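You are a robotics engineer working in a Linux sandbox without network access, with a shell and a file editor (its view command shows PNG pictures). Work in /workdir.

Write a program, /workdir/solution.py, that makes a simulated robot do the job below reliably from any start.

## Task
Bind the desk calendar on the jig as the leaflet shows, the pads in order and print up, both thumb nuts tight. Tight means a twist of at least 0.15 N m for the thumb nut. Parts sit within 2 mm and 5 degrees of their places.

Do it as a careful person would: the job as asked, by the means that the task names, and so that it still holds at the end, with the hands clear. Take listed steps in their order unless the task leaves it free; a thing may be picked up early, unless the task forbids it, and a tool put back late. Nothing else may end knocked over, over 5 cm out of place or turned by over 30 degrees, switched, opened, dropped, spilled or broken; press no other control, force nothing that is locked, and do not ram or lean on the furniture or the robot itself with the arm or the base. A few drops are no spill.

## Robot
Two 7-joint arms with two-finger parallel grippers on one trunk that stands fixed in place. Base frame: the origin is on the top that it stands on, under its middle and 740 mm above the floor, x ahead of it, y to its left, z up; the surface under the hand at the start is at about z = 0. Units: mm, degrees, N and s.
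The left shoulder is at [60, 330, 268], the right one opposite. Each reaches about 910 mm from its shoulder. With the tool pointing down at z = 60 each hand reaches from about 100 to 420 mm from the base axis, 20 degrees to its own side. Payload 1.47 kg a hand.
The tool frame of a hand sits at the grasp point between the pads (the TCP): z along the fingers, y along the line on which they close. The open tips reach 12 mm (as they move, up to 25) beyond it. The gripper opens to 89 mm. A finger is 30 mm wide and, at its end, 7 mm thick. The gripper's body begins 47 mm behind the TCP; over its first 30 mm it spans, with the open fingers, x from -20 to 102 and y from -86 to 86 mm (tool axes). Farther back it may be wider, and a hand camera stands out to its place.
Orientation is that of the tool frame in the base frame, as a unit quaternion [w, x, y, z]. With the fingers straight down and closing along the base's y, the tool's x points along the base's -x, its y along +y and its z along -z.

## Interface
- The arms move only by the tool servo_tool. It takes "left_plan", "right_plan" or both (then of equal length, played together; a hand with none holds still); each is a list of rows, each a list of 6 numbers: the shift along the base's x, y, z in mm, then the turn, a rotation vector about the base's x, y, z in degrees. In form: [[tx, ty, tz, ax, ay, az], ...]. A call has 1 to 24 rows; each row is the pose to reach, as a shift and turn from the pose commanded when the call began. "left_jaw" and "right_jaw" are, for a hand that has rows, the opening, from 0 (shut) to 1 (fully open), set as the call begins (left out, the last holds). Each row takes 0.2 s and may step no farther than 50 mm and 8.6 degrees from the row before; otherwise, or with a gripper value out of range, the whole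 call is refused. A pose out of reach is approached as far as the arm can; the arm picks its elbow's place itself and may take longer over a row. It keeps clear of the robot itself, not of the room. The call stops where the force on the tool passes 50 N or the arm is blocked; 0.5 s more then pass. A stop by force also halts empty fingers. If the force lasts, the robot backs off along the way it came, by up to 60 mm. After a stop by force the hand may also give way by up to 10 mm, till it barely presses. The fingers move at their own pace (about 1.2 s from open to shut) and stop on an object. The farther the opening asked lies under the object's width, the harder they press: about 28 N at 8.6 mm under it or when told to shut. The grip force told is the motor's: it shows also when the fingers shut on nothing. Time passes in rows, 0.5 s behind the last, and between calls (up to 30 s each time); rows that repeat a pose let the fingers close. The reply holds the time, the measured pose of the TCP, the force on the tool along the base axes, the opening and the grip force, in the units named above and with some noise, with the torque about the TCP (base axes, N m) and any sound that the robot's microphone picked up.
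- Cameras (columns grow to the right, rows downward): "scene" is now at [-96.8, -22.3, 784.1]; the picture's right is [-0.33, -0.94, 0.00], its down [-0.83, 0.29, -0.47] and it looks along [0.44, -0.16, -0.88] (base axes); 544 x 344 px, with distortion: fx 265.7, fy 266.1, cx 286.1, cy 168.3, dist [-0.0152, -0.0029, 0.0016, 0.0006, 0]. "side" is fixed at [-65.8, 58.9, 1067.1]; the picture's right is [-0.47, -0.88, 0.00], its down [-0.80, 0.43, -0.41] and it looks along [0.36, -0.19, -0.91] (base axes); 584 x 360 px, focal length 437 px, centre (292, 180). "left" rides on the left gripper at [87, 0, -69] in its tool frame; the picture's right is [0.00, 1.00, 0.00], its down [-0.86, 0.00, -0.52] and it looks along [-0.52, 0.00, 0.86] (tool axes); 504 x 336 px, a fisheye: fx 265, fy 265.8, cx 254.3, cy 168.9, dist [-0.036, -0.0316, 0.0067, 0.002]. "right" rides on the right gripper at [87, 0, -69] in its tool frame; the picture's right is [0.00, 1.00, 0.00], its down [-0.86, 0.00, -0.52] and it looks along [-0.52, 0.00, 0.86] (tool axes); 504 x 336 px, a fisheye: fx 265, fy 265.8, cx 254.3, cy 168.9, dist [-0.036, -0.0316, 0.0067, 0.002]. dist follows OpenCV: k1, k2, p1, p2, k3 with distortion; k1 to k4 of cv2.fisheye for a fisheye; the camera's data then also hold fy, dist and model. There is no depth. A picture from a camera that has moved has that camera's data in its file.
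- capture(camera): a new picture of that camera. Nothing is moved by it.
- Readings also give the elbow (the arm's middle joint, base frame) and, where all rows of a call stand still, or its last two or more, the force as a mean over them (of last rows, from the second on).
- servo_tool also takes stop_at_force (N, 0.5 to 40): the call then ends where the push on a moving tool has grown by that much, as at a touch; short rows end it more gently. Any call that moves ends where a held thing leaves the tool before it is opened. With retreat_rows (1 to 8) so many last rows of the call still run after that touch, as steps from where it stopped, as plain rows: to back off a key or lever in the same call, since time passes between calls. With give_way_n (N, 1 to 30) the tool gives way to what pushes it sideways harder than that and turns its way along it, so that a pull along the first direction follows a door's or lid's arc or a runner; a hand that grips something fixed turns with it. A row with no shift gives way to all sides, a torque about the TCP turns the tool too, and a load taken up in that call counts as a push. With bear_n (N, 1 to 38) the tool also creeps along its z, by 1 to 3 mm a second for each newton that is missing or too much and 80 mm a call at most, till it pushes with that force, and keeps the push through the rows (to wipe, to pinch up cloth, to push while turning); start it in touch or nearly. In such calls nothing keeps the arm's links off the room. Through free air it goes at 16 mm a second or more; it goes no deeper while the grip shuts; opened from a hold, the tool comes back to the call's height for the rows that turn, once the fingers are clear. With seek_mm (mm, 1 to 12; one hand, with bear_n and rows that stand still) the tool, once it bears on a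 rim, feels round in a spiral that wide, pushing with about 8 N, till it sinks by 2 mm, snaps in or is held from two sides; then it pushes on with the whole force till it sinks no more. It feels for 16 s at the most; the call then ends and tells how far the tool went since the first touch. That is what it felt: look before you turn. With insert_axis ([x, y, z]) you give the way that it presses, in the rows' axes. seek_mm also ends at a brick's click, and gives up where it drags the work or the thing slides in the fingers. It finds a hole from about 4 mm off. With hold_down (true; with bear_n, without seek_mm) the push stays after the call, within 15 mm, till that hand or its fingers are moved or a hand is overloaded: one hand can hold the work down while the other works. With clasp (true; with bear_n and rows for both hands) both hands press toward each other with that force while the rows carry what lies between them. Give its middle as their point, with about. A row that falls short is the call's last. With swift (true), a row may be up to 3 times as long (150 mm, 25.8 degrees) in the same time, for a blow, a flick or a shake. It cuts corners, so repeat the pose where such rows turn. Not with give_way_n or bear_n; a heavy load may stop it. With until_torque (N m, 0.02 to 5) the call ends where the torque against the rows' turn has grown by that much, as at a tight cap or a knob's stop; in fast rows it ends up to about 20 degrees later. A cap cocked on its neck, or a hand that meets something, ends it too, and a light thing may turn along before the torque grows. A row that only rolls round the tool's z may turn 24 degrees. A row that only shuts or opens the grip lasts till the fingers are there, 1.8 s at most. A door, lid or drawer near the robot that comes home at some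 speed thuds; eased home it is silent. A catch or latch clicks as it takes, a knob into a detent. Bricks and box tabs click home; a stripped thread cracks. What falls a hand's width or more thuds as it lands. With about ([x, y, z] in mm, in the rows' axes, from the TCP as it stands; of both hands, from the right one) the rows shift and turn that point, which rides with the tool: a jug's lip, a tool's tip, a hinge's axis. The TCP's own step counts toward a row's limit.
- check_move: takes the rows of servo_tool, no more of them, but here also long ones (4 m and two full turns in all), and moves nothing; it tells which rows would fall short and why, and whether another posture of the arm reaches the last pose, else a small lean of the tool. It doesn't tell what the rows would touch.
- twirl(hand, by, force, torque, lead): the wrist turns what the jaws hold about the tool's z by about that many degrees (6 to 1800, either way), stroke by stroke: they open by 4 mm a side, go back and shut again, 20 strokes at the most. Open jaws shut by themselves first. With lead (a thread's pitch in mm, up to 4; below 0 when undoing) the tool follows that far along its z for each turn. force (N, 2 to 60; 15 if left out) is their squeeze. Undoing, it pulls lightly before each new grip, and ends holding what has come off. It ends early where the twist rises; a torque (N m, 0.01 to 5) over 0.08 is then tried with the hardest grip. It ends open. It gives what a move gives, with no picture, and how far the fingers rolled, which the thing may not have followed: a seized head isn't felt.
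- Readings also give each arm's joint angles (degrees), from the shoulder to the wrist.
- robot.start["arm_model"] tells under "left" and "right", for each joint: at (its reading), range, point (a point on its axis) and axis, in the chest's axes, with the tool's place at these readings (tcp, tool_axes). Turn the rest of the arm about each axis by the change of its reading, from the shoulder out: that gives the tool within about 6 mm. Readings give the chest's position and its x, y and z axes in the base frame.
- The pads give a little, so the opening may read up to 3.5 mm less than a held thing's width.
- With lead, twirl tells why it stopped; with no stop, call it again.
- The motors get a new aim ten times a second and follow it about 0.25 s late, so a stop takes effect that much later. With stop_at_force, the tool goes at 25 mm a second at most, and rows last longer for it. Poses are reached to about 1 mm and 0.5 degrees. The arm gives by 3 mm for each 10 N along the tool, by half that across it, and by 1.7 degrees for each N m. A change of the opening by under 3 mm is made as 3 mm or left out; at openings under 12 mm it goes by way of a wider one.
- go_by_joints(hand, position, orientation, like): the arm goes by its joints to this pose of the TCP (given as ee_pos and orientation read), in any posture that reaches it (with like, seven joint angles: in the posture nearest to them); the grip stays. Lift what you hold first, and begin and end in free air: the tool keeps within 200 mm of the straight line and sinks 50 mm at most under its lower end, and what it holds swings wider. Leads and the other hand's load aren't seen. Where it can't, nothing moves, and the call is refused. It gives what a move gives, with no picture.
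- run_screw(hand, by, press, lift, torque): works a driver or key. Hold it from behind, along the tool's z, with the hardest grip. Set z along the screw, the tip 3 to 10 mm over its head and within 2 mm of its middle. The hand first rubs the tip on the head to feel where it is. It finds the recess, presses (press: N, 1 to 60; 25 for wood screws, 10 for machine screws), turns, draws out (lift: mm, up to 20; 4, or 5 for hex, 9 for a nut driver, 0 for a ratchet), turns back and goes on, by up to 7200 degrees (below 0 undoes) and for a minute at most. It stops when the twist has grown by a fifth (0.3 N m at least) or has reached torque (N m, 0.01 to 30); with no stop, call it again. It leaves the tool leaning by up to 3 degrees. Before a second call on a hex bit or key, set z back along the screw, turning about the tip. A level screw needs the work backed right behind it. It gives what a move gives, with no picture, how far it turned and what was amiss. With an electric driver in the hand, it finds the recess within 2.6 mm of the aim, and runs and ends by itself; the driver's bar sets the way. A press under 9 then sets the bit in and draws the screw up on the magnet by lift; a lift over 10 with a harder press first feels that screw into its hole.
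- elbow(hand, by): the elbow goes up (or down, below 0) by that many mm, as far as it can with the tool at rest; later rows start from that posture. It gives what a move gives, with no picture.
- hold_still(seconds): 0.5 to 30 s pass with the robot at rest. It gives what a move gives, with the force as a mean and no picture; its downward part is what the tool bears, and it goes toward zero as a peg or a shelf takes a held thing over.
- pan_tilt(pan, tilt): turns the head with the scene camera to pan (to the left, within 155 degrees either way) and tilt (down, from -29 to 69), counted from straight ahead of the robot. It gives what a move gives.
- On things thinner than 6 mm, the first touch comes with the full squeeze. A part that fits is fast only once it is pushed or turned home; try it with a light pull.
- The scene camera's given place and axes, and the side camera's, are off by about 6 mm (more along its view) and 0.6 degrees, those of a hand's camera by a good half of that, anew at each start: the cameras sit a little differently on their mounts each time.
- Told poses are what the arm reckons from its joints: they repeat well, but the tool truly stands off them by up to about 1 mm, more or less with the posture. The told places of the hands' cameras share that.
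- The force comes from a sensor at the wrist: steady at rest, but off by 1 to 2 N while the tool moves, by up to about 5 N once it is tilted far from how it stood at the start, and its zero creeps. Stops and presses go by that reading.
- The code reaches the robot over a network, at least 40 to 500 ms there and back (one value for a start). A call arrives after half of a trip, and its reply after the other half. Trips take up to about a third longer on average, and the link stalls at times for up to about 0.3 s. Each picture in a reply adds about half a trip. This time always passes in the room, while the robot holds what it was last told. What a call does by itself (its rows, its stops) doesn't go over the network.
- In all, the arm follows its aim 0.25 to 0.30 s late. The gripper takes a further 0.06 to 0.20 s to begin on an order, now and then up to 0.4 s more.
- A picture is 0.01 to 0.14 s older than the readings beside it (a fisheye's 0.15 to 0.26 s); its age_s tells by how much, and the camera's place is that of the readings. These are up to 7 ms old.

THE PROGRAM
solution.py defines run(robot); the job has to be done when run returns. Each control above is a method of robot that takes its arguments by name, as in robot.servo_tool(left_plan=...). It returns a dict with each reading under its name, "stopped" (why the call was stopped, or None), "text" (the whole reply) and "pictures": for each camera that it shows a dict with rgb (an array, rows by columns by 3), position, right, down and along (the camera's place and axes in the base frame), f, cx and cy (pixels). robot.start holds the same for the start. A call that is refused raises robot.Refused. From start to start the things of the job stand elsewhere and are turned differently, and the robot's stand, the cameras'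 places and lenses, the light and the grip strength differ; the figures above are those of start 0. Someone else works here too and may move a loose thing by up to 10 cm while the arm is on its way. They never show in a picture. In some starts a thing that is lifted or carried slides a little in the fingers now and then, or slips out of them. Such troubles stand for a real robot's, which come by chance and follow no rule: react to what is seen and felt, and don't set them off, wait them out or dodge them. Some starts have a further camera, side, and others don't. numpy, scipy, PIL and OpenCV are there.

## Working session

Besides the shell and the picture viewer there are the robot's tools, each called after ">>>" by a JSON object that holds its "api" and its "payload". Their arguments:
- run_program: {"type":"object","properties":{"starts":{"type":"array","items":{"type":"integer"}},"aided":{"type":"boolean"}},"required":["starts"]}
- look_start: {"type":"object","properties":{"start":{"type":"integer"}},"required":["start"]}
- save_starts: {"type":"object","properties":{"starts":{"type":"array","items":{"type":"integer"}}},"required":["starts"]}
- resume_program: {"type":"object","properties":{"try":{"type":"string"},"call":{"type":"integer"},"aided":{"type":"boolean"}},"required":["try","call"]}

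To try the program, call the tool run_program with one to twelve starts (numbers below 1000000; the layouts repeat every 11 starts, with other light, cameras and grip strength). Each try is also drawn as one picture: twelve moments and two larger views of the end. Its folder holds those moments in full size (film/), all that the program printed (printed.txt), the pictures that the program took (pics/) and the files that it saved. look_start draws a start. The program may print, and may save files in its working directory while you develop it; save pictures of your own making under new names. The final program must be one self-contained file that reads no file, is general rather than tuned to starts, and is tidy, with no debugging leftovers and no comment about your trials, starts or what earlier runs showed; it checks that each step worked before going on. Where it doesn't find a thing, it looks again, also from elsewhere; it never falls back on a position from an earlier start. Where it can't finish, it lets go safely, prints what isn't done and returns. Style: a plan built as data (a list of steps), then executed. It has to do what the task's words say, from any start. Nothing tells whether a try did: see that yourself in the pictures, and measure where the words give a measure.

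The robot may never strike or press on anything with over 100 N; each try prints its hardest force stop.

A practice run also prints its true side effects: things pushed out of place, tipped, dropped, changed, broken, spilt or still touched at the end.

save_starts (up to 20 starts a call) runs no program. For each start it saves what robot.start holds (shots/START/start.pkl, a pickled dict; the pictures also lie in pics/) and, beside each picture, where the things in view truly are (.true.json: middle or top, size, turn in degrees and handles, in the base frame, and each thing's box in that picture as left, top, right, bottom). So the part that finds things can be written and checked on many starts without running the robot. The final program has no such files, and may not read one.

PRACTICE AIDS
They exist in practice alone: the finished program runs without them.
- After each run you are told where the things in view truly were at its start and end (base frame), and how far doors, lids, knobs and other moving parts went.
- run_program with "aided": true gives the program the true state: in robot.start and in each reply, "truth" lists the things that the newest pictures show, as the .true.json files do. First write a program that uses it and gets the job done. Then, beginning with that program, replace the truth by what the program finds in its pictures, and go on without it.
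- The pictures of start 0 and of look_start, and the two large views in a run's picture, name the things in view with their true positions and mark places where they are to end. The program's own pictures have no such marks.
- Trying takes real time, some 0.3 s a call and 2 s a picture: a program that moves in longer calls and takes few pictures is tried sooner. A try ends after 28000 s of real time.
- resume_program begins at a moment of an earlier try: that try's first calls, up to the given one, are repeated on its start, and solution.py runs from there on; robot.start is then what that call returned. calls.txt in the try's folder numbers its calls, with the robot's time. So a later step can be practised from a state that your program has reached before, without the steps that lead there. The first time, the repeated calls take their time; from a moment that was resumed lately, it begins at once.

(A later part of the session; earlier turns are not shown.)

```bash
cd /workdir && cat src/4_find.py
```

```text
# ---------------------------------------------------------------- finding things in a picture

def rectangle(width, length, z, x=0.0, y=0.0):
    return np.array([(x + a * width / 2, y + b * length / 2, z) for a, b in ((-1, -1), (1, -1), (1, 1), (-1, 1))])


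def ring(radius, z, x=0.0, y=0.0):
    angles = np.radians(np.arange(0, 360, 10))
    return np.c_[x + radius * np.cos(angles), y + radius * np.sin(angles), np.full(len(angles), z)]


def shape_of(name):
    """The convex bodies whose outline shows this thing, and the openings in its top."""
    if name == "jig":
        return [rectangle(*JIG_SIZE)], [rectangle(POCKET_SIDE, POCKET_SIDE, JIG_SIZE[2], POCKET_X, y)
                                        for y in (-HOLE_Y, HOLE_Y)]
    if name == "binding post":
        head = [rectangle(POST_HEAD, POST_HEAD, z) for z in (0, POST_HEAD_HEIGHT)]
        shaft = [ring(POST_RADIUS, POST_HEAD_HEIGHT), ring(POST_RADIUS, POST_LENGTH - 9),
                 ring(POST_RADIUS - 1, POST_LENGTH)]
        return [np.vstack(head), np.vstack(shaft)], []
    if name == "thumb nut":
        collar = [ring(COLLAR_RADIUS, z) for z in (0, COLLAR_HEIGHT)]
        wheel = [ring(NUT_RADIUS, z) for z in (COLLAR_HEIGHT, NUT_HEIGHT)]
        return [np.vstack(collar), np.vstack(wheel)], []
    sheet = SHEETS[name]
    body = np.vstack([rectangle(*sheet.size[:2], z) for z in (sheet.size[2], 0)])
    return [body], [ring(HOLE_RADIUS, sheet.size[2], sheet.hole_x, y) for y in (-HOLE_Y, HOLE_Y)]


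# How far a held part may well be off where it is expected: across, along and up, and round these.
HELD_FREEDOM = {"binding post": (2, 2, 1, 2, 2, 8), "thumb nut": (2, 2, 0.5, 1, 1, 0), "sheet": (2, 3, 1.5, 3, 1, 2)}
SLANTS = ((0, 0), (0, 15), (0, -15), (12, 0), (-12, 0), (0, 35), (0, -35), (0, 60), (0, -60), (0, 90), (0, -90))
LEANS = (25, 40, 55, 70, 82, 110, 125, 140, 155)
SHAPES = {name: shape_of(name) for name in ["jig", "binding post", "thumb nut", *SHEETS]}


def resting(name, tilt):
    """The pose of a part that is tilted so about its y and touches the level z = 0."""
    return shift(z=-carry(turn(y=tilt), np.vstack(SHAPES[name][0]))[:, 2].min()) @ turn(y=tilt)


def propped(name, pose):
    """Whether a part at this pose needs something to lean on."""
    return all(abs(tilt_of(pose) - tilt) > 4 for tilt in BRASS.get(name, (0,)))


def resting_freedom(name, pose):
    """As HELD_FREEDOM, for a part that rests at this pose."""
    if name in BRASS:
        return (5, 5, 2, 0, 8, 15) if propped(name, pose) else (5, 5, 0.5, 0, 0, 15)
    return (5, 5, 2, 2, 3, 3) if propped(name, pose) else (5, 5, 0.5, 0.5, 0.5, 3)


def outline(view, name, pose, top_only=False):
    """Points on the thing's visible edges in its own frame, with their outward directions in the
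    picture, and whether each lies on an opening."""
    def flat(points):
        seen = carry(inverse(view.camera) @ pose, points)
        return seen[:, :2] / np.maximum(seen[:, 2:], 1)

    bodies, openings = SHAPES[name]
    bodies = [bodies[0][:4]] if top_only else bodies
    hulls = [body[cv2.convexHull(np.float32(flat(body)), returnPoints=False)[:, 0]] for body in bodies + openings]
    found = []
    for index, hull in enumerate(hulls):
        sides = np.roll(hull, -1, axis=0) - hull
        pixels = view.project(carry(pose, np.vstack([hull, hull[:1]])))
        run = np.r_[0, np.cumsum(np.linalg.norm(np.diff(pixels, axis=0), axis=1) + 1e-6)]
        count = int(np.clip(run[-1] / 2, 12, 140))
        along = np.interp((np.arange(count) + 0.5) * run[-1] / count, run, np.arange(len(run)))
        side = along.astype(int)
        points = hull[side] + sides[side] * (along - side)[:, None]
        ahead = unit(view.project(carry(pose, points + 0.1 * unit(sides[side]))) - view.project(carry(pose, points)))
        opening = index >= len(bodies)
        keep = np.ones(count, bool)
        for other in hulls[:len(bodies)]:
            if other is not hull and not opening:
                border = np.float32(flat(other))
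                keep &= [cv2.pointPolygonTest(border, tuple(point), False) < 0 for point in flat(points)]
        outward = ahead[:, ::-1] * ((-1, 1) if opening else (1, -1))
        found.append((points[keep], outward[keep], np.full(keep.sum(), opening)))
    return [np.concatenate(column) for column in zip(*found)]


def edges_near(view, image, pixels, outward, reach):
    """The edge within reach of each pixel: how far outward it lies, and how strong it is. In an
    image of one channel, only a fall counts as an edge."""
    steps = np.arange(-reach - 1, reach + 1.01, 0.25)
    line = pixels[:, None] + steps[:, None] * outward[:, None]
    across = (outward[:, ::-1] * (1, -1))[:, None]
    profile = sum(sample(image, line + k * across, cv2.INTER_CUBIC) for k in (-1, 0, 1)) / 3
    fall = profile[:, :-6] - profile[:, 6:]
    strength = fall if image.ndim == 2 else np.linalg.norm(fall, axis=2)
    steps = steps[3:-3]
    peak = np.clip((strength * np.exp(-0.5 * (steps / reach) ** 2)).argmax(axis=1), 1, len(steps) - 2)
    before, at, after = (strength[np.arange(len(pixels)), peak + k] for k in (-1, 0, 1))
    offset = steps[peak] + 0.25 * np.clip(0.5 * (before - after) / np.minimum(before - 2 * at + after, -1e-6), -1, 1)
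    return offset, np.where(np.abs(offset) < reach, at, 0)


@dataclass
class Sighting:
    """A thing's pose as fitted to a picture, and the edges that bear it out."""
    name: str
    pose: np.ndarray
    grain: float        # mm to a pixel
    miss: float         # how many pixels the edges lie off, on average
    shown: float        # the share of its outline that the picture shows
    support: float      # the share of that where an edge lies as it should
    openings: float     # the same for its openings
    points: np.ndarray
    pixels: np.ndarray
    outward: np.ndarray


def fit(view, name, pose, freedom, reach):
    """Lays the thing's outline on the picture's edges within reach mm of it. freedom tells, across,
    along and up and round these, how far from pose it may well be. A sheet's sides stand out from what
    is behind them in one light and from its top in another, so both outlines are tried."""
    return min((fit_outline(view, name, pose, freedom, reach, top_only)
                for top_only in ((True, False) if name in SHEETS else (False,))), key=lambda seen: seen.miss)


def fit_outline(view, name, pose, freedom, reach, top_only):
    freedom = np.array(freedom, float)
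    rough, fine = (view.brass, view.brass) if name in BRASS else (view.likeness(name), view.balanced)
    frame, values = level(*pose[:3, 3], yaw_of(pose)), np.zeros(6)
    own = inverse(frame) @ pose

    def moved(values):
        return frame @ small_motion(values * freedom) @ own

    widest = max(3.0, reach / view.grain(pose[:3, 3]))
    for span in (*np.geomspace(widest, 2.0, 2 + int(np.log2(widest))), 1.5):
        now = moved(values)
        points, outward, opening = outline(view, name, now, top_only)
        pixels = view.project(carry(now, points))
        shown = view.shows(carry(now, points))
        offset, strength = edges_near(view, rough if span > 3.5 else fine, pixels, outward, span)
        used = shown & (strength > EDGE)
        pixels += offset[:, None] * outward

        def misses(values):
            return ((view.project(carry(moved(values), points)) - pixels) * outward).sum(axis=1)

        scale = max(0.3, span / 4)
        for _ in range(6):
            miss = misses(values)
            slope = np.array([misses(values + 1e-3 * step) - miss for step in np.eye(6)]).T / 1e-3
            weighted = slope.T * used / (scale ** 2 + miss ** 2) / 4
            values -= np.linalg.solve(weighted @ slope + np.eye(6), weighted @ miss + values)
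    miss = np.where(used, np.abs(misses(values)), 1.5)
    good, pose = shown & (miss < 0.9), moved(values)
    support, openings = (good[part].sum() / max(shown[part].sum(), 12) for part in (~opening, opening))
    return Sighting(name, pose, view.grain(pose[:3, 3]), (miss[shown].sum() + 1) / (shown.sum() + 1),
                    shown[~opening].mean(), support, openings, points[good], pixels[good], outward[good])


def best_places(view, name, z, inside, around, region, cell, yaws, count=3):
    """The level poses in region (x, y, reach) where the top view at height z shows this thing's
    colour inside a shape, another one around it and an edge between them; the best come first."""
    x, y, reach = region
    local = np.arange(-260, 261, cell)
    radius = max(np.hypot(*np.meshgrid(local, local))[around(*np.meshgrid(local, local))]) // cell + 1
    local = np.arange(-radius, radius + 1) * cell
    steps = np.arange(-(reach // cell) - radius, reach // cell + radius + 1) * cell
    pixels = view.project(np.stack(np.meshgrid(x + steps, y + steps, z, indexing="ij"), axis=-1)[:, :, 0])
    free = sample(view.free, pixels)
    like = (sample(view.likeness(name), pixels) - 0.5) * free
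    rim = cv2.morphologyEx(sample(view.balanced, pixels), cv2.MORPH_GRADIENT, np.ones((3, 3))).max(axis=2)
    rim = np.minimum(rim / 0.2, 1) * free
    scores = []
    for yaw in np.radians(yaws):
        u = local[:, None] * np.cos(yaw) + local * np.sin(yaw)
        v = local * np.cos(yaw) - local[:, None] * np.sin(yaw)
        within, outside = np.float32(inside(u, v)), np.float32(around(u, v) & ~inside(u, v))
        border = cv2.dilate(within, np.ones((3, 3))) * outside
        core = cv2.erode(within, np.ones((5, 5)))
        score = cv2.filter2D(like, -1, within / within.sum() - outside / outside.sum())
        score += 0.3 * cv2.filter2D(rim, -1, border / border.sum() - 0.5 * core / core.sum())
        scores.append(score[int(radius):-int(radius), int(radius):-int(radius)])
    scores, steps, places = np.array(scores), steps[int(radius):-int(radius)], []
    for _ in range(count):
        k, i, j = np.unravel_index(scores.argmax(), scores.shape)
        places.append((scores[k, i, j], level(x + steps[i], y + steps[j], z, yaws[k])))
        scores[:, np.hypot(steps[:, None] - steps[i], steps - steps[j]) < 30] = -1
    return places


def framed_places(view, name, z, region, cell, count=3):
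    """As best_places, but going by the edges round all four sides of a sheet: kraft card hardly
    differs from the desk in colour."""
    x, y, reach = region
    width, length = (round(side / 2 / cell) for side in SHEETS[name].size[:2])
    middle = int(reach / cell) + length + 3
    steps = np.arange(-middle, middle + 1) * cell
    grid = np.stack(np.meshgrid(steps, steps, 0, indexing="ij"), axis=-1)[:, :, 0]
    picture = np.dstack([view.colour * np.float32([20, 7, 2.7]), view.likeness(name) * view.free])
    top, places = sample(picture, view.project(grid + (x, y, z))), []
    top[x + steps < DESK_BEGINS, :, 3] = 0
    for yaw in range(-90, 90, 3):
        turned, sides = cv2.warpAffine(top, cv2.getRotationMatrix2D((middle, middle), -yaw, 1), top.shape[:2]), []
        for axis, half, run in ((0, width, (2 * length - 4, 1)), (1, length, (1, 2 * width - 2))):
            line = cv2.blur(turned[..., :3], run)
            edge = np.linalg.norm(np.roll(line, 1, axis) - np.roll(line, -1, axis), axis=-1)
            edge = np.minimum(cv2.dilate(edge, np.ones((3, 3))), 1)
            sides += [np.roll(edge, way * half, axis) for way in (1, -1)]
        score = np.sort(sides, axis=0)[:2].mean(axis=0) * cv2.blur(turned[..., 3], (2 * length - 2, 2 * width - 2)) ** 3
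        best = np.unravel_index(score.argmax(), score.shape)
        places.append((score[best], level(x, y, z, yaw) @ shift(*grid[best])))
    places.sort(key=lambda place: -place[0])
    return [(score, pose) for index, (score, pose) in enumerate(places)
            if all(apart(pose, better) > 20 for _, better in places[:index])][:count]


def facing(view, pose):
    """The cosine of the angle between a thing's z and the way to the camera."""
    return unit(carry(inverse(pose), view.camera[:3, 3]))[2]


def coloured_as(view, seen, names=COLOURS, across=(-0.7, 0.7), along=(-0.9, 0.9)):
    """The one of these names whose colour a patch on the top of this flat thing is most like; None
    if the patch is hidden. The patch is given in shares of the half width and half length."""
    top = SHAPES[seen.name][0][0]
    grid = np.stack(np.meshgrid(np.linspace(*across, 7), np.linspace(*along, 21), 1), axis=-1).reshape(-1, 3)
    pixels = view.project(carry(seen.pose, grid * top.max(axis=0)))
    colours = sample(view.colour, pixels)[sample(view.free, pixels) > 0.5]
    if len(colours) < 20:
        return None
    colour = np.median(colours, axis=0)
    return min(names, key=lambda name: np.linalg.norm(colour_offset(colour, name)))


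def find_flat(view, name, z, region, cell=2.5, fallen=False):
    """A sighting of the jig or of a sheet that lies in region with its underside near z, or None.
    A sheet that has fallen may lie aslant."""
    width, length, height = JIG_SIZE if name == "jig" else SHEETS[name].size
    places = best_places(view, name, z + height,
                         lambda u, v: (np.abs(u) <= width / 2) & (np.abs(v) <= length / 2),
                         lambda u, v: (np.abs(u) <= width / 2 + 10) & (np.abs(v) <= length / 2 + 10),
                         region, cell, np.arange(-90, 90, 4))
    if name == "back board":
        places = framed_places(view, name, z + height, region, cell) + places[:2]
    least, coarsest = {"jig": (0.6, np.inf), "header bar": (1.0, 1.45)}.get(name, (1.15, 1.45))

    def plausible(seen):
        return (seen.shown > 0.5 and seen.grain < coarsest and facing(view, seen.pose) > 0.4
                and coloured_as(view, seen) == name and view.has_room_at(carry(seen.pose, (0, 0, height + 3))))

    def best(sightings):
        good = [seen for seen in sightings
                if (seen.support if name == "jig" else seen.support + seen.openings - seen.miss) > least]
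        return max(filter(plausible, good), key=lambda seen: seen.support + seen.openings, default=None)

    sightings = [fit(view, name, place @ level(0, 0, -height, way), (10, 10, 5, 0, 0, 10), 2 * cell)
                 for score, place in places if score > 0.15 for way in (0, 180)]
    found = best(sightings)
    found = found if found is None or name == "jig" else best([rested(view, found)])
    if fallen and (found is None or found.miss > 0.35):
        slanted = best([aslant(view, seen) for seen in itertools.islice(filter(plausible, sightings), 1)])
        if slanted and slanted.shown > 0.7 and (found is None or slanted.miss < found.miss - 0.1):
            return slanted
    return found


def rested(view, seen):
    """The sighting of a level sheet, set down on whatever lies about that high under it."""
    top, sightings = carry(seen.pose, [(0, 0, SHEETS[seen.name].size[2])]), []
    for floor in {0, RAIL_HEIGHT, *view.floors_at(seen.pose[:3, 3], 30)}:
        if abs(seen.pose[2, 3] - floor) < 7:
            place = view.on_level(view.project(top), top[0, 2] - seen.pose[2, 3] + floor)[0]
            sightings.append(fit(view, seen.name, level(*place[:2], floor, yaw_of(seen.pose)), (5, 5, 0.3, 0, 0, 3), 2.0))
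    return min(sightings or [seen], key=lambda seen: seen.miss)


def aslant(view, seen):
    """The sighting of a sheet that is free to tilt, and to lie the other way round."""
    for turns, reach in ((SLANTS, 8.0), (SLANTS[:5], 4.0), (((0, 0, 0), (0, 0, 180)), 2.0)):
        seen = min((fit(view, seen.name, seen.pose @ turn(*way), (8, 8, 12, 12, 15, 6), reach) for way in turns),
                   key=lambda seen: seen.miss)
    return seen


def find_leaflet(view, jig):
    """The pose of the middle of the leaflet's lower edge, or None."""
    half = LEAFLET_WIDTH / 2
    (score, pose), = best_places(
        view, "leaflet", 8.0, lambda u, v: (u >= 0) & (u <= 36) & (np.abs(v) <= half),
        lambda u, v: (u >= -12) & (u <= 36) & (np.abs(v) <= half + 30),
        (jig[0, 3] + 200, jig[1, 3] + 80, 240), 4.0, np.arange(-20, 21, 2), 1)
    return pose @ shift(z=-8) if score > 0.35 else None


def rests_of(name, tilt):
    """The poses, so far as they look different, of a brass part that rests at this tilt."""
    yaws = range(0, 360, 10) if tilt % 180 else range(0, 90, 15) if name == "binding post" else (0,)
    return [turn(z=yaw) @ resting(name, tilt) for yaw in yaws]


def silhouette(view, name, pose, corner, size):
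    """The pixels that a brass part covers in a window of the picture."""
    mask = np.zeros(size[::-1], np.uint8)
    for body in SHAPES[name][0]:
        hull = cv2.convexHull(np.int32(np.round(8 * (view.project(carry(pose, body)) - corner))))
        cv2.fillConvexPoly(mask, hull, 1, shift=3)
    return mask


def without(view, things, screens=()):
    """The view with these things, each a name and a pose, blotted out, and with these screens."""
    rest = copy.copy(view)
    rest.screens = screens
    for name, pose in things:
        mask = silhouette(view, name, pose, np.zeros(2), view.free.shape[::-1])
        rest.free = rest.free * (1 - cv2.dilate(mask, np.ones((9, 9))))
    return rest


def brass_blobs(view):
    """Each patch of brass in the picture, as the corner of a window and the mask within it."""
    blue = cv2.GaussianBlur(view.colour[..., 1], (0, 0), 0.7)
    near = cv2.dilate(np.uint8(blue < -0.4), np.ones((7, 7))) > 0
    mask = near & ((blue < -0.28) & (view.brass > 0.06) | (view.brass > 0.16)) & (view.free > 0.5)
    mask = cv2.morphologyEx(np.uint8(mask), cv2.MORPH_CLOSE, np.ones((3, 3)))
    for contour in cv2.findContours(mask, cv2.RETR_EXTERNAL, cv2.CHAIN_APPROX_NONE)[0]:
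        x, y, width, height = cv2.boundingRect(contour)
        margin = max(width, height)
        corner = np.array([x - margin, y - margin])
        blob, hull = np.zeros((2, height + 2 * margin, width + 2 * margin), np.uint8)
        cv2.drawContours(blob, [contour - corner], 0, 1, cv2.FILLED)
        cv2.fillConvexPoly(hull, cv2.convexHull(contour - corner), 1)
        if blob.sum() >= 25:
            window = np.stack(np.meshgrid(*map(np.arange, blob.shape[::-1])), axis=-1) + corner
            glint = sample(view.colour[..., 2], window) > 0.3
            yield corner, blob | hull & glint


def middle_of(mask):
    return np.argwhere(mask).mean(axis=0)[::-1]


def middle_of_brass(name):
    return 0, 0, 0.45 * POST_LENGTH if name == "binding post" else 0.7 * NUT_HEIGHT


def laid_on(view, name, rest, floor, corner, blob):
    """How well the part, resting so, can cover the blob, and the pose in which it does."""
    middle = middle_of_brass(name)
    height = floor + carry(rest, middle)[2]
    pose = shift(*view.on_level([corner + middle_of(blob)], height)[0] - carry(rest, middle)) @ rest
    for _ in range(2):
        mask = silhouette(view, name, pose, corner, blob.shape[::-1])
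        if mask.any():
            now, then = view.on_level([corner + middle_of(mask), corner + middle_of(blob)], height)
            pose = shift(*then - now) @ pose
    mask = silhouette(view, name, pose, corner, blob.shape[::-1])
    return (mask & blob).sum() / (mask | blob).sum(), pose


def leans_on_screen(view, name, pose):
    """Whether a brass part at this pose just touches one of the view's screens."""
    bodies = SHAPES[name][0]
    shaft = [body[np.arange(len(body)) % 36] + (0, 0, z) for body in bodies[1:] for z in range(0, 48, 3)]
    points = np.vstack([*bodies, *shaft] if name == "binding post" else bodies)
    return -4 < gap_to_boxes(carry(pose, points)[None], 0, view.screens) < 4


def made_out(view, corner, blob, floors, tilts):
    """The sighting that explains a patch of brass best, as a part that rests at one of these heights
    and at one of the tilts given for its name; None if that is not plain."""
    matches = []
    for floor, name in itertools.product(floors, tilts):
        for tilt in tilts[name]:
            laid = [laid_on(view, name, rest, floor, corner, blob) for rest in rests_of(name, tilt)]
            laid = [(overlap, pose) for overlap, pose in laid if tilt in BRASS[name] or leans_on_screen(view, name, pose)]
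            laid.sort(key=lambda match: -match[0])
            matches += [(overlap, name, pose, floor) for overlap, pose in laid[:4 if tilt % 180 else 1]]
    least, readings = max([0.5] + [match[0] - 0.15 for match in matches]), []
    for overlap, name, pose, floor in matches:
        if overlap > least and view.has_room_at((*carry(pose, middle_of_brass(name))[:2], floor + 4)):
            seen = fit(view, name, pose, resting_freedom(name, pose), 2.0)
            readings.append((seen.miss + 0.18 * toppled(seen) + 0.15 * (floor > 0) - 0.5 * bore_shown(view, seen), seen))
    seen = min(readings, key=lambda reading: reading[0], default=(0, None))[1]
    support, shown, coarsest = (0.75, 0.9, 1.1) if seen and toppled(seen) else (0.7, 0.8, 1.6)
    return seen if seen and seen.support > support and seen.shown > shown and seen.grain < coarsest else None


def bore_shown(view, seen):
    """From 0 to 1, how plainly a nut's dark bore shows where the sighting has it."""
    if seen.name != "thumb nut" or facing(view, seen.pose) > -0.3:
        return 0.0
    bore, rim = (sample(view.colour[..., 2], view.project(carry(seen.pose, ring(radius, 0)))) for radius in (1.4, 5.2))
    return float(np.clip((np.percentile(rim, 25) - np.percentile(bore, 15) - 0.25) / 0.5, 0, 1))


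def toppled(part):
    return part.name in BRASS and tilt_of(part.pose) > 20


def find_brass(view, fallen):
    """Sightings of the posts and nuts that rest on the desk or on the view's screens, and the places
    of brass that could not be made out. Parts with the fallen names may also lean on a screen."""
    found, doubts = [], []
    for corner, blob in brass_blobs(view):
        def place(floor):
            return view.on_level([corner + middle_of(blob)], floor + 8)

        grain = view.grain(place(0))
        if grain > 2.2 or not 100 < blob.sum() * grain ** 2 < 2000:
            continue
        nearby = view.floors_at(place(0)[0], 80)
        floors = {0} | {floor for floor in nearby if floor in view.floors_at(place(floor)[0], 2)}
        seen = made_out(view, corner, blob, floors, BRASS) if grain < 1.6 else None
        if seen is None and nearby and grain < 1.2:
            seen = made_out(view, corner, blob, floors, {name: LEANS for name in fallen if name in BRASS})
        if seen:
            found.append(seen)
        else:
            doubts.append(place(max(floors))[0])
    return found, doubts
```

```bash
cd /workdir && cat src/5_hand.py src/6_space.py
```

```text
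# ---------------------------------------------------------------- the hands

class Hand:
    """One arm with its gripper and its camera."""

    def __init__(self, robot, side, reading):
        self.robot, self.side, self.reading = robot, side, reading
        self.arm = Arm(side, reading)
        self.mount = np.zeros(6)
        self.jig = None     # where the jig stands as this hand reckons
        self.part = None    # what it holds
        self.grip = None    # the tool's pose in the frame of that part
        self.sure = False   # whether a picture has borne that grip out

    def read(self, name):
        return np.array(self.reading[f"{self.side}_{name}"], float)

    @property
    def pose(self):
        pose = shift(*self.read("ee_pos"))
        pose[:3, :3] = Rotation.from_quat(np.roll(self.read("orientation"), -1)).as_matrix()
        return pose

    @property
    def posture(self):
        return self.read("joint angles")

    @property
    def opening(self):
        return float(self.read("opening"))

    def call(self, control, **arguments):
        """Calls one of the robot's controls, and tells why it was stopped, or None."""
        try:
            reply = getattr(self.robot, control)(**arguments)
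        except self.robot.Refused as refusal:
            raise Refusal(f"the robot refused {control}: {refusal}") from None
        self.reading.update(reply)
        if self.slipped:
            raise Trouble(f"the {self.part.name} slipped out of the fingers")
        return reply.get("stopped")

    @property
    def slipped(self):
        """Whether the fingers have closed past the part that they held."""
        return self.part is not None and self.opening < width_in(self.part.name, self.grip) - 4.5

    def photograph(self):
        """A new picture. Its place is reckoned from the TCP, so that what it shows and what the
        fingers do share one frame."""
        self.call("capture", camera=self.side)
        picture = self.reading["pictures"][self.side]
        axes = np.array([picture["right"], picture["down"], picture["along"]]).T
        return dict(picture, position=self.read("ee_pos") - axes @ TCP_IN_CAMERA)

    def play(self, rows, opening=None, **stops):
        if opening is not None:
            stops[f"{self.side}_jaw"] = float(np.clip(opening / FULL_OPENING, 0, 1))
        return self.call("servo_tool", **{f"{self.side}_plan": np.round(rows, 3).tolist()}, **stops)

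    def slide(self, goal, row=30.0, opening=None, **stops):
        """Goes straight toward goal in rows of this length, and tells what stopped it, or None."""
        while True:
            step = difference(self.pose, goal)
            count = int(max(np.linalg.norm(step[:3]) / row, np.linalg.norm(step[3:]) / 7)) + 1
            shares = np.arange(1, min(count, 23) + 1) / count
            stopped = self.play(np.outer(np.r_[shares, shares[-1]], step), opening, **stops)
            if stopped or count <= 23:
                return stopped
            if np.abs(difference(self.pose, goal)).sum() > np.abs(step).sum() - 2:
                return "the arm gets no farther"

    def move(self, goal, row=30.0, opening=None, **stops):
        """Goes straight to goal, through what should be free air."""
        stopped = self.slide(goal, row, opening, **stops)
        if stopped or np.abs(difference(self.pose, goal)).max() > 4:
            raise Trouble(f"the {self.side} hand did not get through ({stopped or 'out of reach'})")

    def trace(self, poses):
        """Goes through these poses, which lie a row apart, in what should be free air."""
        for first in range(0, len(poses), 22):
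            rows = [difference(self.pose, pose) for pose in poses[first:first + 22]]
            stopped = self.play(rows + rows[-1:])
            if stopped or np.abs(difference(self.pose, poses[first:first + 22][-1])).max() > 4:
                raise Trouble(f"the {self.side} hand did not get through ({stopped or 'out of reach'})")

    def settle(self, goal, row=10.0):
        """Goes to a goal nearby as exactly as the joints, which stick a little, allow."""
        for _ in range(3):
            self.move(goal, row)
            error = difference(self.pose, goal)
            if np.hypot(*error[:2]) < 0.5 and np.abs(error[2:]).max() < 1:
                return

    def lower(self, depth, row=1.5, force=3.0):
        """Goes down by depth or till something is touched, and tells whether that happened."""
        return self.slide(shift(z=-depth) @ self.pose, row, stop_at_force=force) is not None

    def ease_down(self, goal, enough, force):
        """Lowers the tool toward goal till it is under the height enough, and tells whether it got
        there. Where it is held up, it eases off and tries beside: the way that it was pushed, and
        in a widening spiral."""
        centre, deepest, tries = goal, np.inf, 0
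        self.settle(at_height(goal, self.pose[2, 3]))
        aim, free = goal, self.read("force")
        while tries < 16:
            self.slide(aim, 2.0, stop_at_force=force)
            if self.pose[2, 3] < enough:
                return True
            if self.pose[2, 3] < deepest - 2.5:
                centre, deepest, tries = aim, self.pose[2, 3], 0
            tries += 1
            push = self.read("force") - free
            centre = shift(*np.clip(0.4 * push[:2], -0.8, 0.8)) @ centre if push[2] > 2.5 else centre
            bearing, radius = 2.4 * tries, 0.5 * np.sqrt(tries)
            aim = nudged(centre, radius * np.array([np.cos(bearing), np.sin(bearing), 0, 0, 0, 0.4 * np.sin(tries)]))
            self.slide(shift(z=2 + 0.7 * max(push[2] - 1, 0)) @ self.pose)
            for _ in range(2):
                self.slide(at_height(aim, self.pose[2, 3]))
        return False

    def rise(self, height, row=25.0):
        """Goes straight up till the TCP is at least this high."""
        if self.pose[2, 3] < height - 5:
            self.move(at_height(self.pose, height), row)

    def jaws(self, opening):
        self.play(np.zeros((4 + int(abs(opening - self.opening) / 12), 6)), opening)

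    def twirl(self):
        """Gives the nut between the fingers two turns, and returns the twist that stopped them, if any."""
        stopped = self.call("twirl", hand=self.side, by=720, force=25, torque=TIGHTENING_TORQUE, lead=THREAD_PITCH) or ""
        told = re.search(r"([0-9.]+) N m", stopped)
        return float(told[1]) if told else TIGHTENING_TORQUE * ("torque asked" in stopped)

    def go(self, posture):
        """Goes to this posture by the joints. Where the robot finds no way to it, the arm goes so
        till it is some degrees short of it, and the tool goes straight on from there."""
        way = posture - self.posture
        for short in (0, 20, 40):
            stop = posture - way * min(1.0, short / np.abs(way).max())
            pose = self.arm.tool_at(stop)
            orientation = np.roll(Rotation.from_matrix(pose[:3, :3]).as_quat(), 1)
            try:
                stopped = self.call("go_by_joints", hand=self.side, position=pose[:3, 3].tolist(),
                                    orientation=orientation.tolist(), like=np.round(stop, 2).tolist())
            except Refusal:
                continue
            if stopped:
                raise Trouble(f"the {self.side} arm was stopped on its way ({stopped})")
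            if short:
                self.move(self.arm.tool_at(posture))
            return
        raise Trouble(f"the robot finds no way for its {self.side} arm")

    def load(self):
        """Balls round the held part, in the tool frame."""
        if self.part is None:
            return None
        centres = carry(inverse(self.grip), self.part.points(22))
        return np.c_[centres, np.full(len(centres), 5.0)]


@dataclass(eq=False)
class Part:
    name: str
    pose: np.ndarray
    grain: float = 0.0      # of the picture that told this pose
    step: tuple = None      # the step of the plan that has bound it, if any

    def update(self, seen):
        """Takes the sighting's pose; of poses that look alike, the one nearest to its own."""
        spin = yaw_of(inverse(seen.pose) @ self.pose)
        period = SYMMETRY.get(self.name, 360.0) if abs(seen.pose[2, 2]) > 0.5 else 360.0
        self.pose = seen.pose @ turn(z=spin - wrapped(spin, period))
        self.grain = seen.grain

    def points(self, spacing):
        """Points throughout a box round the part, in its own frame."""
        corners = np.vstack(SHAPES[self.name][0])
        spans = [np.linspace(a, b, int((b - a) / spacing) + 2) for a, b in zip(corners.min(axis=0), corners.max(axis=0))]
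        return np.array(list(itertools.product(*spans)))

    def boxes(self):
        bodies = SHAPES[self.name][0]
        return [box(self.pose, *zip(body.min(axis=0) * (1, 1, 0), body.max(axis=0))) for body in bodies]


def rack_boxes(card):
    """The piece of pad board, with its two rails, that a card lies on."""
    foot = level(card[0, 3], card[1, 3], 0, yaw_of(card))
    rails = [box(foot, (-47, 47), (y - 6, y + 6), (0, RAIL_HEIGHT)) for y in (-50, 50)]
    return rails + [box(foot, (-47, 47), (-93, 93), (0, 7))]


# ---------------------------------------------------------------- moving about the desk

class Desk:
    """The robot at its desk: what stands where, and how the arms get about in it."""

    def __init__(self, robot):
        self.robot = robot
        reading = dict(robot.start)
        self.hands = [Hand(robot, side, reading) for side in ("left", "right")]
        self.jig = None
        self.leaflet = None
        self.parts = []
        self.racks = {}     # for a sheet's name, boxes round the rack that it was found on
        self.lifted = set()  # the names of the parts that have been picked up
        self.parking = {}

    def other(self, hand):
        return self.hands[hand is self.hands[0]]

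    def loose(self, *names):
        held = [hand.part for hand in self.hands]
        return [part for part in self.parts if part.name in names and not part.step and part not in held]

    def bound_brass(self):
        return [(part.name, part.pose) for part in self.parts if part.step and part.name in BRASS]

    def missing(self):
        """The names of the parts that are not on record as often as the plan needs them."""
        needed, known = [name for name, _ in PLAN], [part.name for part in self.parts]
        return [name for name in dict.fromkeys(needed) if known.count(name) < needed.count(name)]

    def stack(self):
        """The height of what is bound so far."""
        return JIG_SIZE[2] + sum(SHEETS[part.name].size[2] for part in self.parts if part.step and part.name in SHEETS)

    def fixtures(self):
        """Boxes round the jig, its foot and the racks."""
        return [box(self.jig, (-26, 26), (-85, 85), (0, 30)), box(self.jig, (-10, 10), (-101, 101), (0, 7)),
                *itertools.chain(*self.racks.values())]

    def low_boxes(self, skip=None):
        """Boxes round the desk itself and all that is on it but the part skip."""
        return [box(np.eye(4), (-2000, 2000), (-2000, 2000), (-99, -9)), *self.fixtures(),
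                *(part_box for part in self.parts if part is not skip for part_box in part.boxes())]

    def ease(self, hand, postures, opening, low, idle=None, load=None):
        """How freely the arm holds these postures: 1 with room to spare, under 0 when it does not.
        idle is the other arm's posture, if not its present one."""
        other = self.other(hand)
        centres, radii = hand.arm.balls(postures, opening, load)
        beyond, sizes = other.arm.balls(other.posture if idle is None else idle, FULL_OPENING)
        robot = np.vstack([np.c_[beyond[0], sizes], MAST_BALLS, HEAD_BALLS])
        link = np.r_[ARM_BALLS[:, 0], np.full(len(radii) - len(ARM_BALLS), 7)]
        shoulder, arm, wrist, tool, forearm = (
            (centres[:, links], radii[links])
            for links in (link <= 2, link >= 2, link >= 5, link == 7, (link == 5) | (link == 6)))
        return min(
            1.0,
            gap_to_boxes(*arm, room_boxes(self.jig)) / 40,
            gap_to_boxes(*arm, [leaflet_box(self.leaflet)]) / 25,
            gap_between(*arm, robot[:, :3], robot[:, 3]) / 35,
            gap_between(*wrist, *shoulder) / 35,
            gap_to_boxes(*forearm, low) / 30,
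            ((centres[..., 2] - radii)[:, (link >= 3) & (radii > 15)].min() - 10) / 7,
            gap_to_boxes(*tool, low) / 7,
            min(hand.arm.comfort(posture) for posture in np.atleast_2d(postures)) / 20)

    def reach(self, hand, poses, opening, low, idle=None, beat=0.0):
        """The ease and the first posture of the best way through these poses, if it beats beat."""
        best = (beat, None)
        gripper = gripper_balls(opening)
        centres = np.array([carry(pose, gripper[:, :3]) for pose in poses])
        most = min(1.0, gap_to_boxes(centres, gripper[:, 3], [*low, leaflet_box(self.leaflet)]) / 7)
        for swivel in (0, -20, 20, -40, 40, -60):
            strain = abs(swivel) / 400
            first = hand.arm.solve(poses[0], swivel) if most - strain > best[0] else None
            if first is None and swivel == 0:
                break
            postures = None if first is None else hand.arm.through(first, poses)
            if postures is not None:
                ease = self.ease(hand, postures, opening, low, idle) - strain
                best = (ease, first) if ease > best[0] else best
        return best

    def way_ease(self, hand, start, goal):
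        """The ease of the way from one posture to another, as go_by_joints takes it."""
        postures = np.linspace(start, goal, int(np.abs(goal - start).max() / 5) + 3)
        track = (hand.arm.links(postures)[:, 7] @ hand.arm.tool)[:, :3, 3]
        stray = np.linalg.norm(track - np.linspace(track[0], track[-1], len(track)), axis=1).max()
        if stray > 170 or track[:, 2].min() < max(min(track[0, 2], track[-1, 2]), TRAVEL_HEIGHT) - 30:
            return -1.0
        return self.ease(hand, postures[1:], hand.opening, self.low_boxes(hand.part), load=hand.load())

    def route(self, hand, start, goal):
        """The postures that lead from start to goal: by way of another one where the direct way is tight."""
        here, there = (self.way_ease(hand, end, end) for end in (start, goal))
        least, ease, route = min(here, LEAST_EASE), self.way_ease(hand, start, goal), [goal]
        chance = np.random.default_rng(0)
        for wanted in np.linspace(max(least, 0.8 * min(here, there)), least, 1000 if there >= least else 0):
            if ease >= wanted:
                return route
            shares = chance.uniform(0.25, 0.75) + chance.uniform(-0.3, 0.3, 7) * (0.3, 1, 0.3, 1, 1, 1, 1)
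            via = start + shares * (goal - start) + chance.normal(size=7) * (12, 12, 8, 25, 0, 0, 20)
            via[4:6] = 0, 180 - via[3] - via[1] * np.cos(np.radians(via[2]))
            first = self.way_ease(hand, start, via)
            both = min(first, self.way_ease(hand, via, goal)) if first > ease else -1
            if both > ease:
                ease, route = both, [via, goal]
        raise Trouble(f"the {hand.side} arm has no free way")

    def travel(self, hand, goal):
        """Takes the arm to this posture, high over all that is on the desk."""
        hand.rise(TRAVEL_HEIGHT)
        if np.abs(goal - hand.posture).max() > 2:
            for posture in self.route(hand, hand.posture, goal):
                hand.go(posture)
            hand.call("hold_still", seconds=0.5)

    def low_track(self, hand, goal):
        """Tool poses, a row apart, that take the hand's load toward this posture just clear of
        what is on the desk: what slips out then does not fall far."""
        start = hand.arm.follow(hand.posture, above(hand.pose))
        if start is None:
            raise Trouble(f"the {hand.side} arm cannot lift its load")
        track, route = [hand.pose], self.route(hand, start, goal)
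        for begin, end in zip([start, *route], route):
            for tool in hand.arm.links(np.linspace(begin, end, 300))[:, 7] @ hand.arm.tool:
                step = difference(track[-1], tool)
                if np.hypot(*step[:2]) > 22 or np.linalg.norm(step[3:]) > 6:
                    track.append(tool)
        track.append(hand.arm.tool_at(goal))
        balls = np.vstack([gripper_balls(hand.opening), hand.load()])
        things = self.low_boxes(hand.part) + [box(np.eye(4), (-2000, 2000), (-2000, 2000), (-99, RAIL_HEIGHT))]
        heights = [next((z for z in np.arange(40, TRAVEL_HEIGHT, 5) if gap_to_boxes(
            carry(at_height(tool, z), balls[:, :3])[None], balls[:, 3], things) > 10), TRAVEL_HEIGHT) for tool in track]
        rows = np.arange(len(track))
        ramps = np.array(heights) - 15 * np.maximum(np.abs(rows - rows[:, None]) - 1, 0)
        return [at_height(tool, z) for tool, z in zip(track, ramps.max(axis=1))]

    def haul(self, hand, goal, ahead):
        """Carries the hand's load to under this posture, by the low way if that leaves the arm
        fit for the poses ahead, else by the high one."""
        track, low = self.low_track(hand, goal), self.low_boxes(hand.part)
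        planned, postures = hand.arm.through(goal, ahead), hand.arm.through(hand.posture, track + ahead)
        wanted = min(0.4, 0.7 * self.ease(hand, [hand.posture, *planned], hand.opening, low))
        if postures is not None and self.ease(hand, postures, hand.opening, low) > max(wanted, LEAST_EASE) and (
                gap_to_boxes(*hand.arm.balls(postures, hand.opening, hand.load()), [leaflet_box(self.leaflet)]) > 5):
            hand.move(track[0], 15.0)
            hand.trace(track[1:])
        else:
            self.travel(hand, goal)

    def parks(self, hand):
        """Postures in which the arm may wait on its own side: two plain ones, and two with the
        shoulder turned out of the other arm's way."""
        if hand in self.parking:
            return self.parking[hand]
        found, room = [], [*room_boxes(self.jig), leaflet_box(self.leaflet)]
        for swivels in ((0, 25), (-135,)):
            roomy = []
            for bearing in (45, 30, 10, -10):
                foot = level(*hand.arm.shoulder[:2], 0, hand.arm.outward * bearing)
                postures = (hand.arm.solve(foot @ level(330, 0, 230, 180) @ DOWN, swivel) for swivel in swivels)
                roomy += [posture for posture in postures if posture is not None and gap_to_boxes(
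                    *hand.arm.balls(posture, FULL_OPENING), room) > 28][:1]
            found += roomy[:1] + roomy[1:][-1:]
        self.parking[hand] = found or [hand.posture]
        return self.parking[hand]

    def park(self, hand, posture=None):
        posture = self.parks(hand)[0] if posture is None else posture
        if np.abs(hand.posture - posture).max() > 15:
            self.travel(hand, posture)

    def make_room(self, hand, idle=None):
        """Parks the other arm; this one steps aside first if it is in the way of that."""
        try:
            self.park(self.other(hand), idle)
        except Trouble:
            self.park(hand)
            self.park(self.other(hand), idle)


def above(tool):
    """This tool pose, raised to the height for travel."""
    return at_height(tool, TRAVEL_HEIGHT)
```

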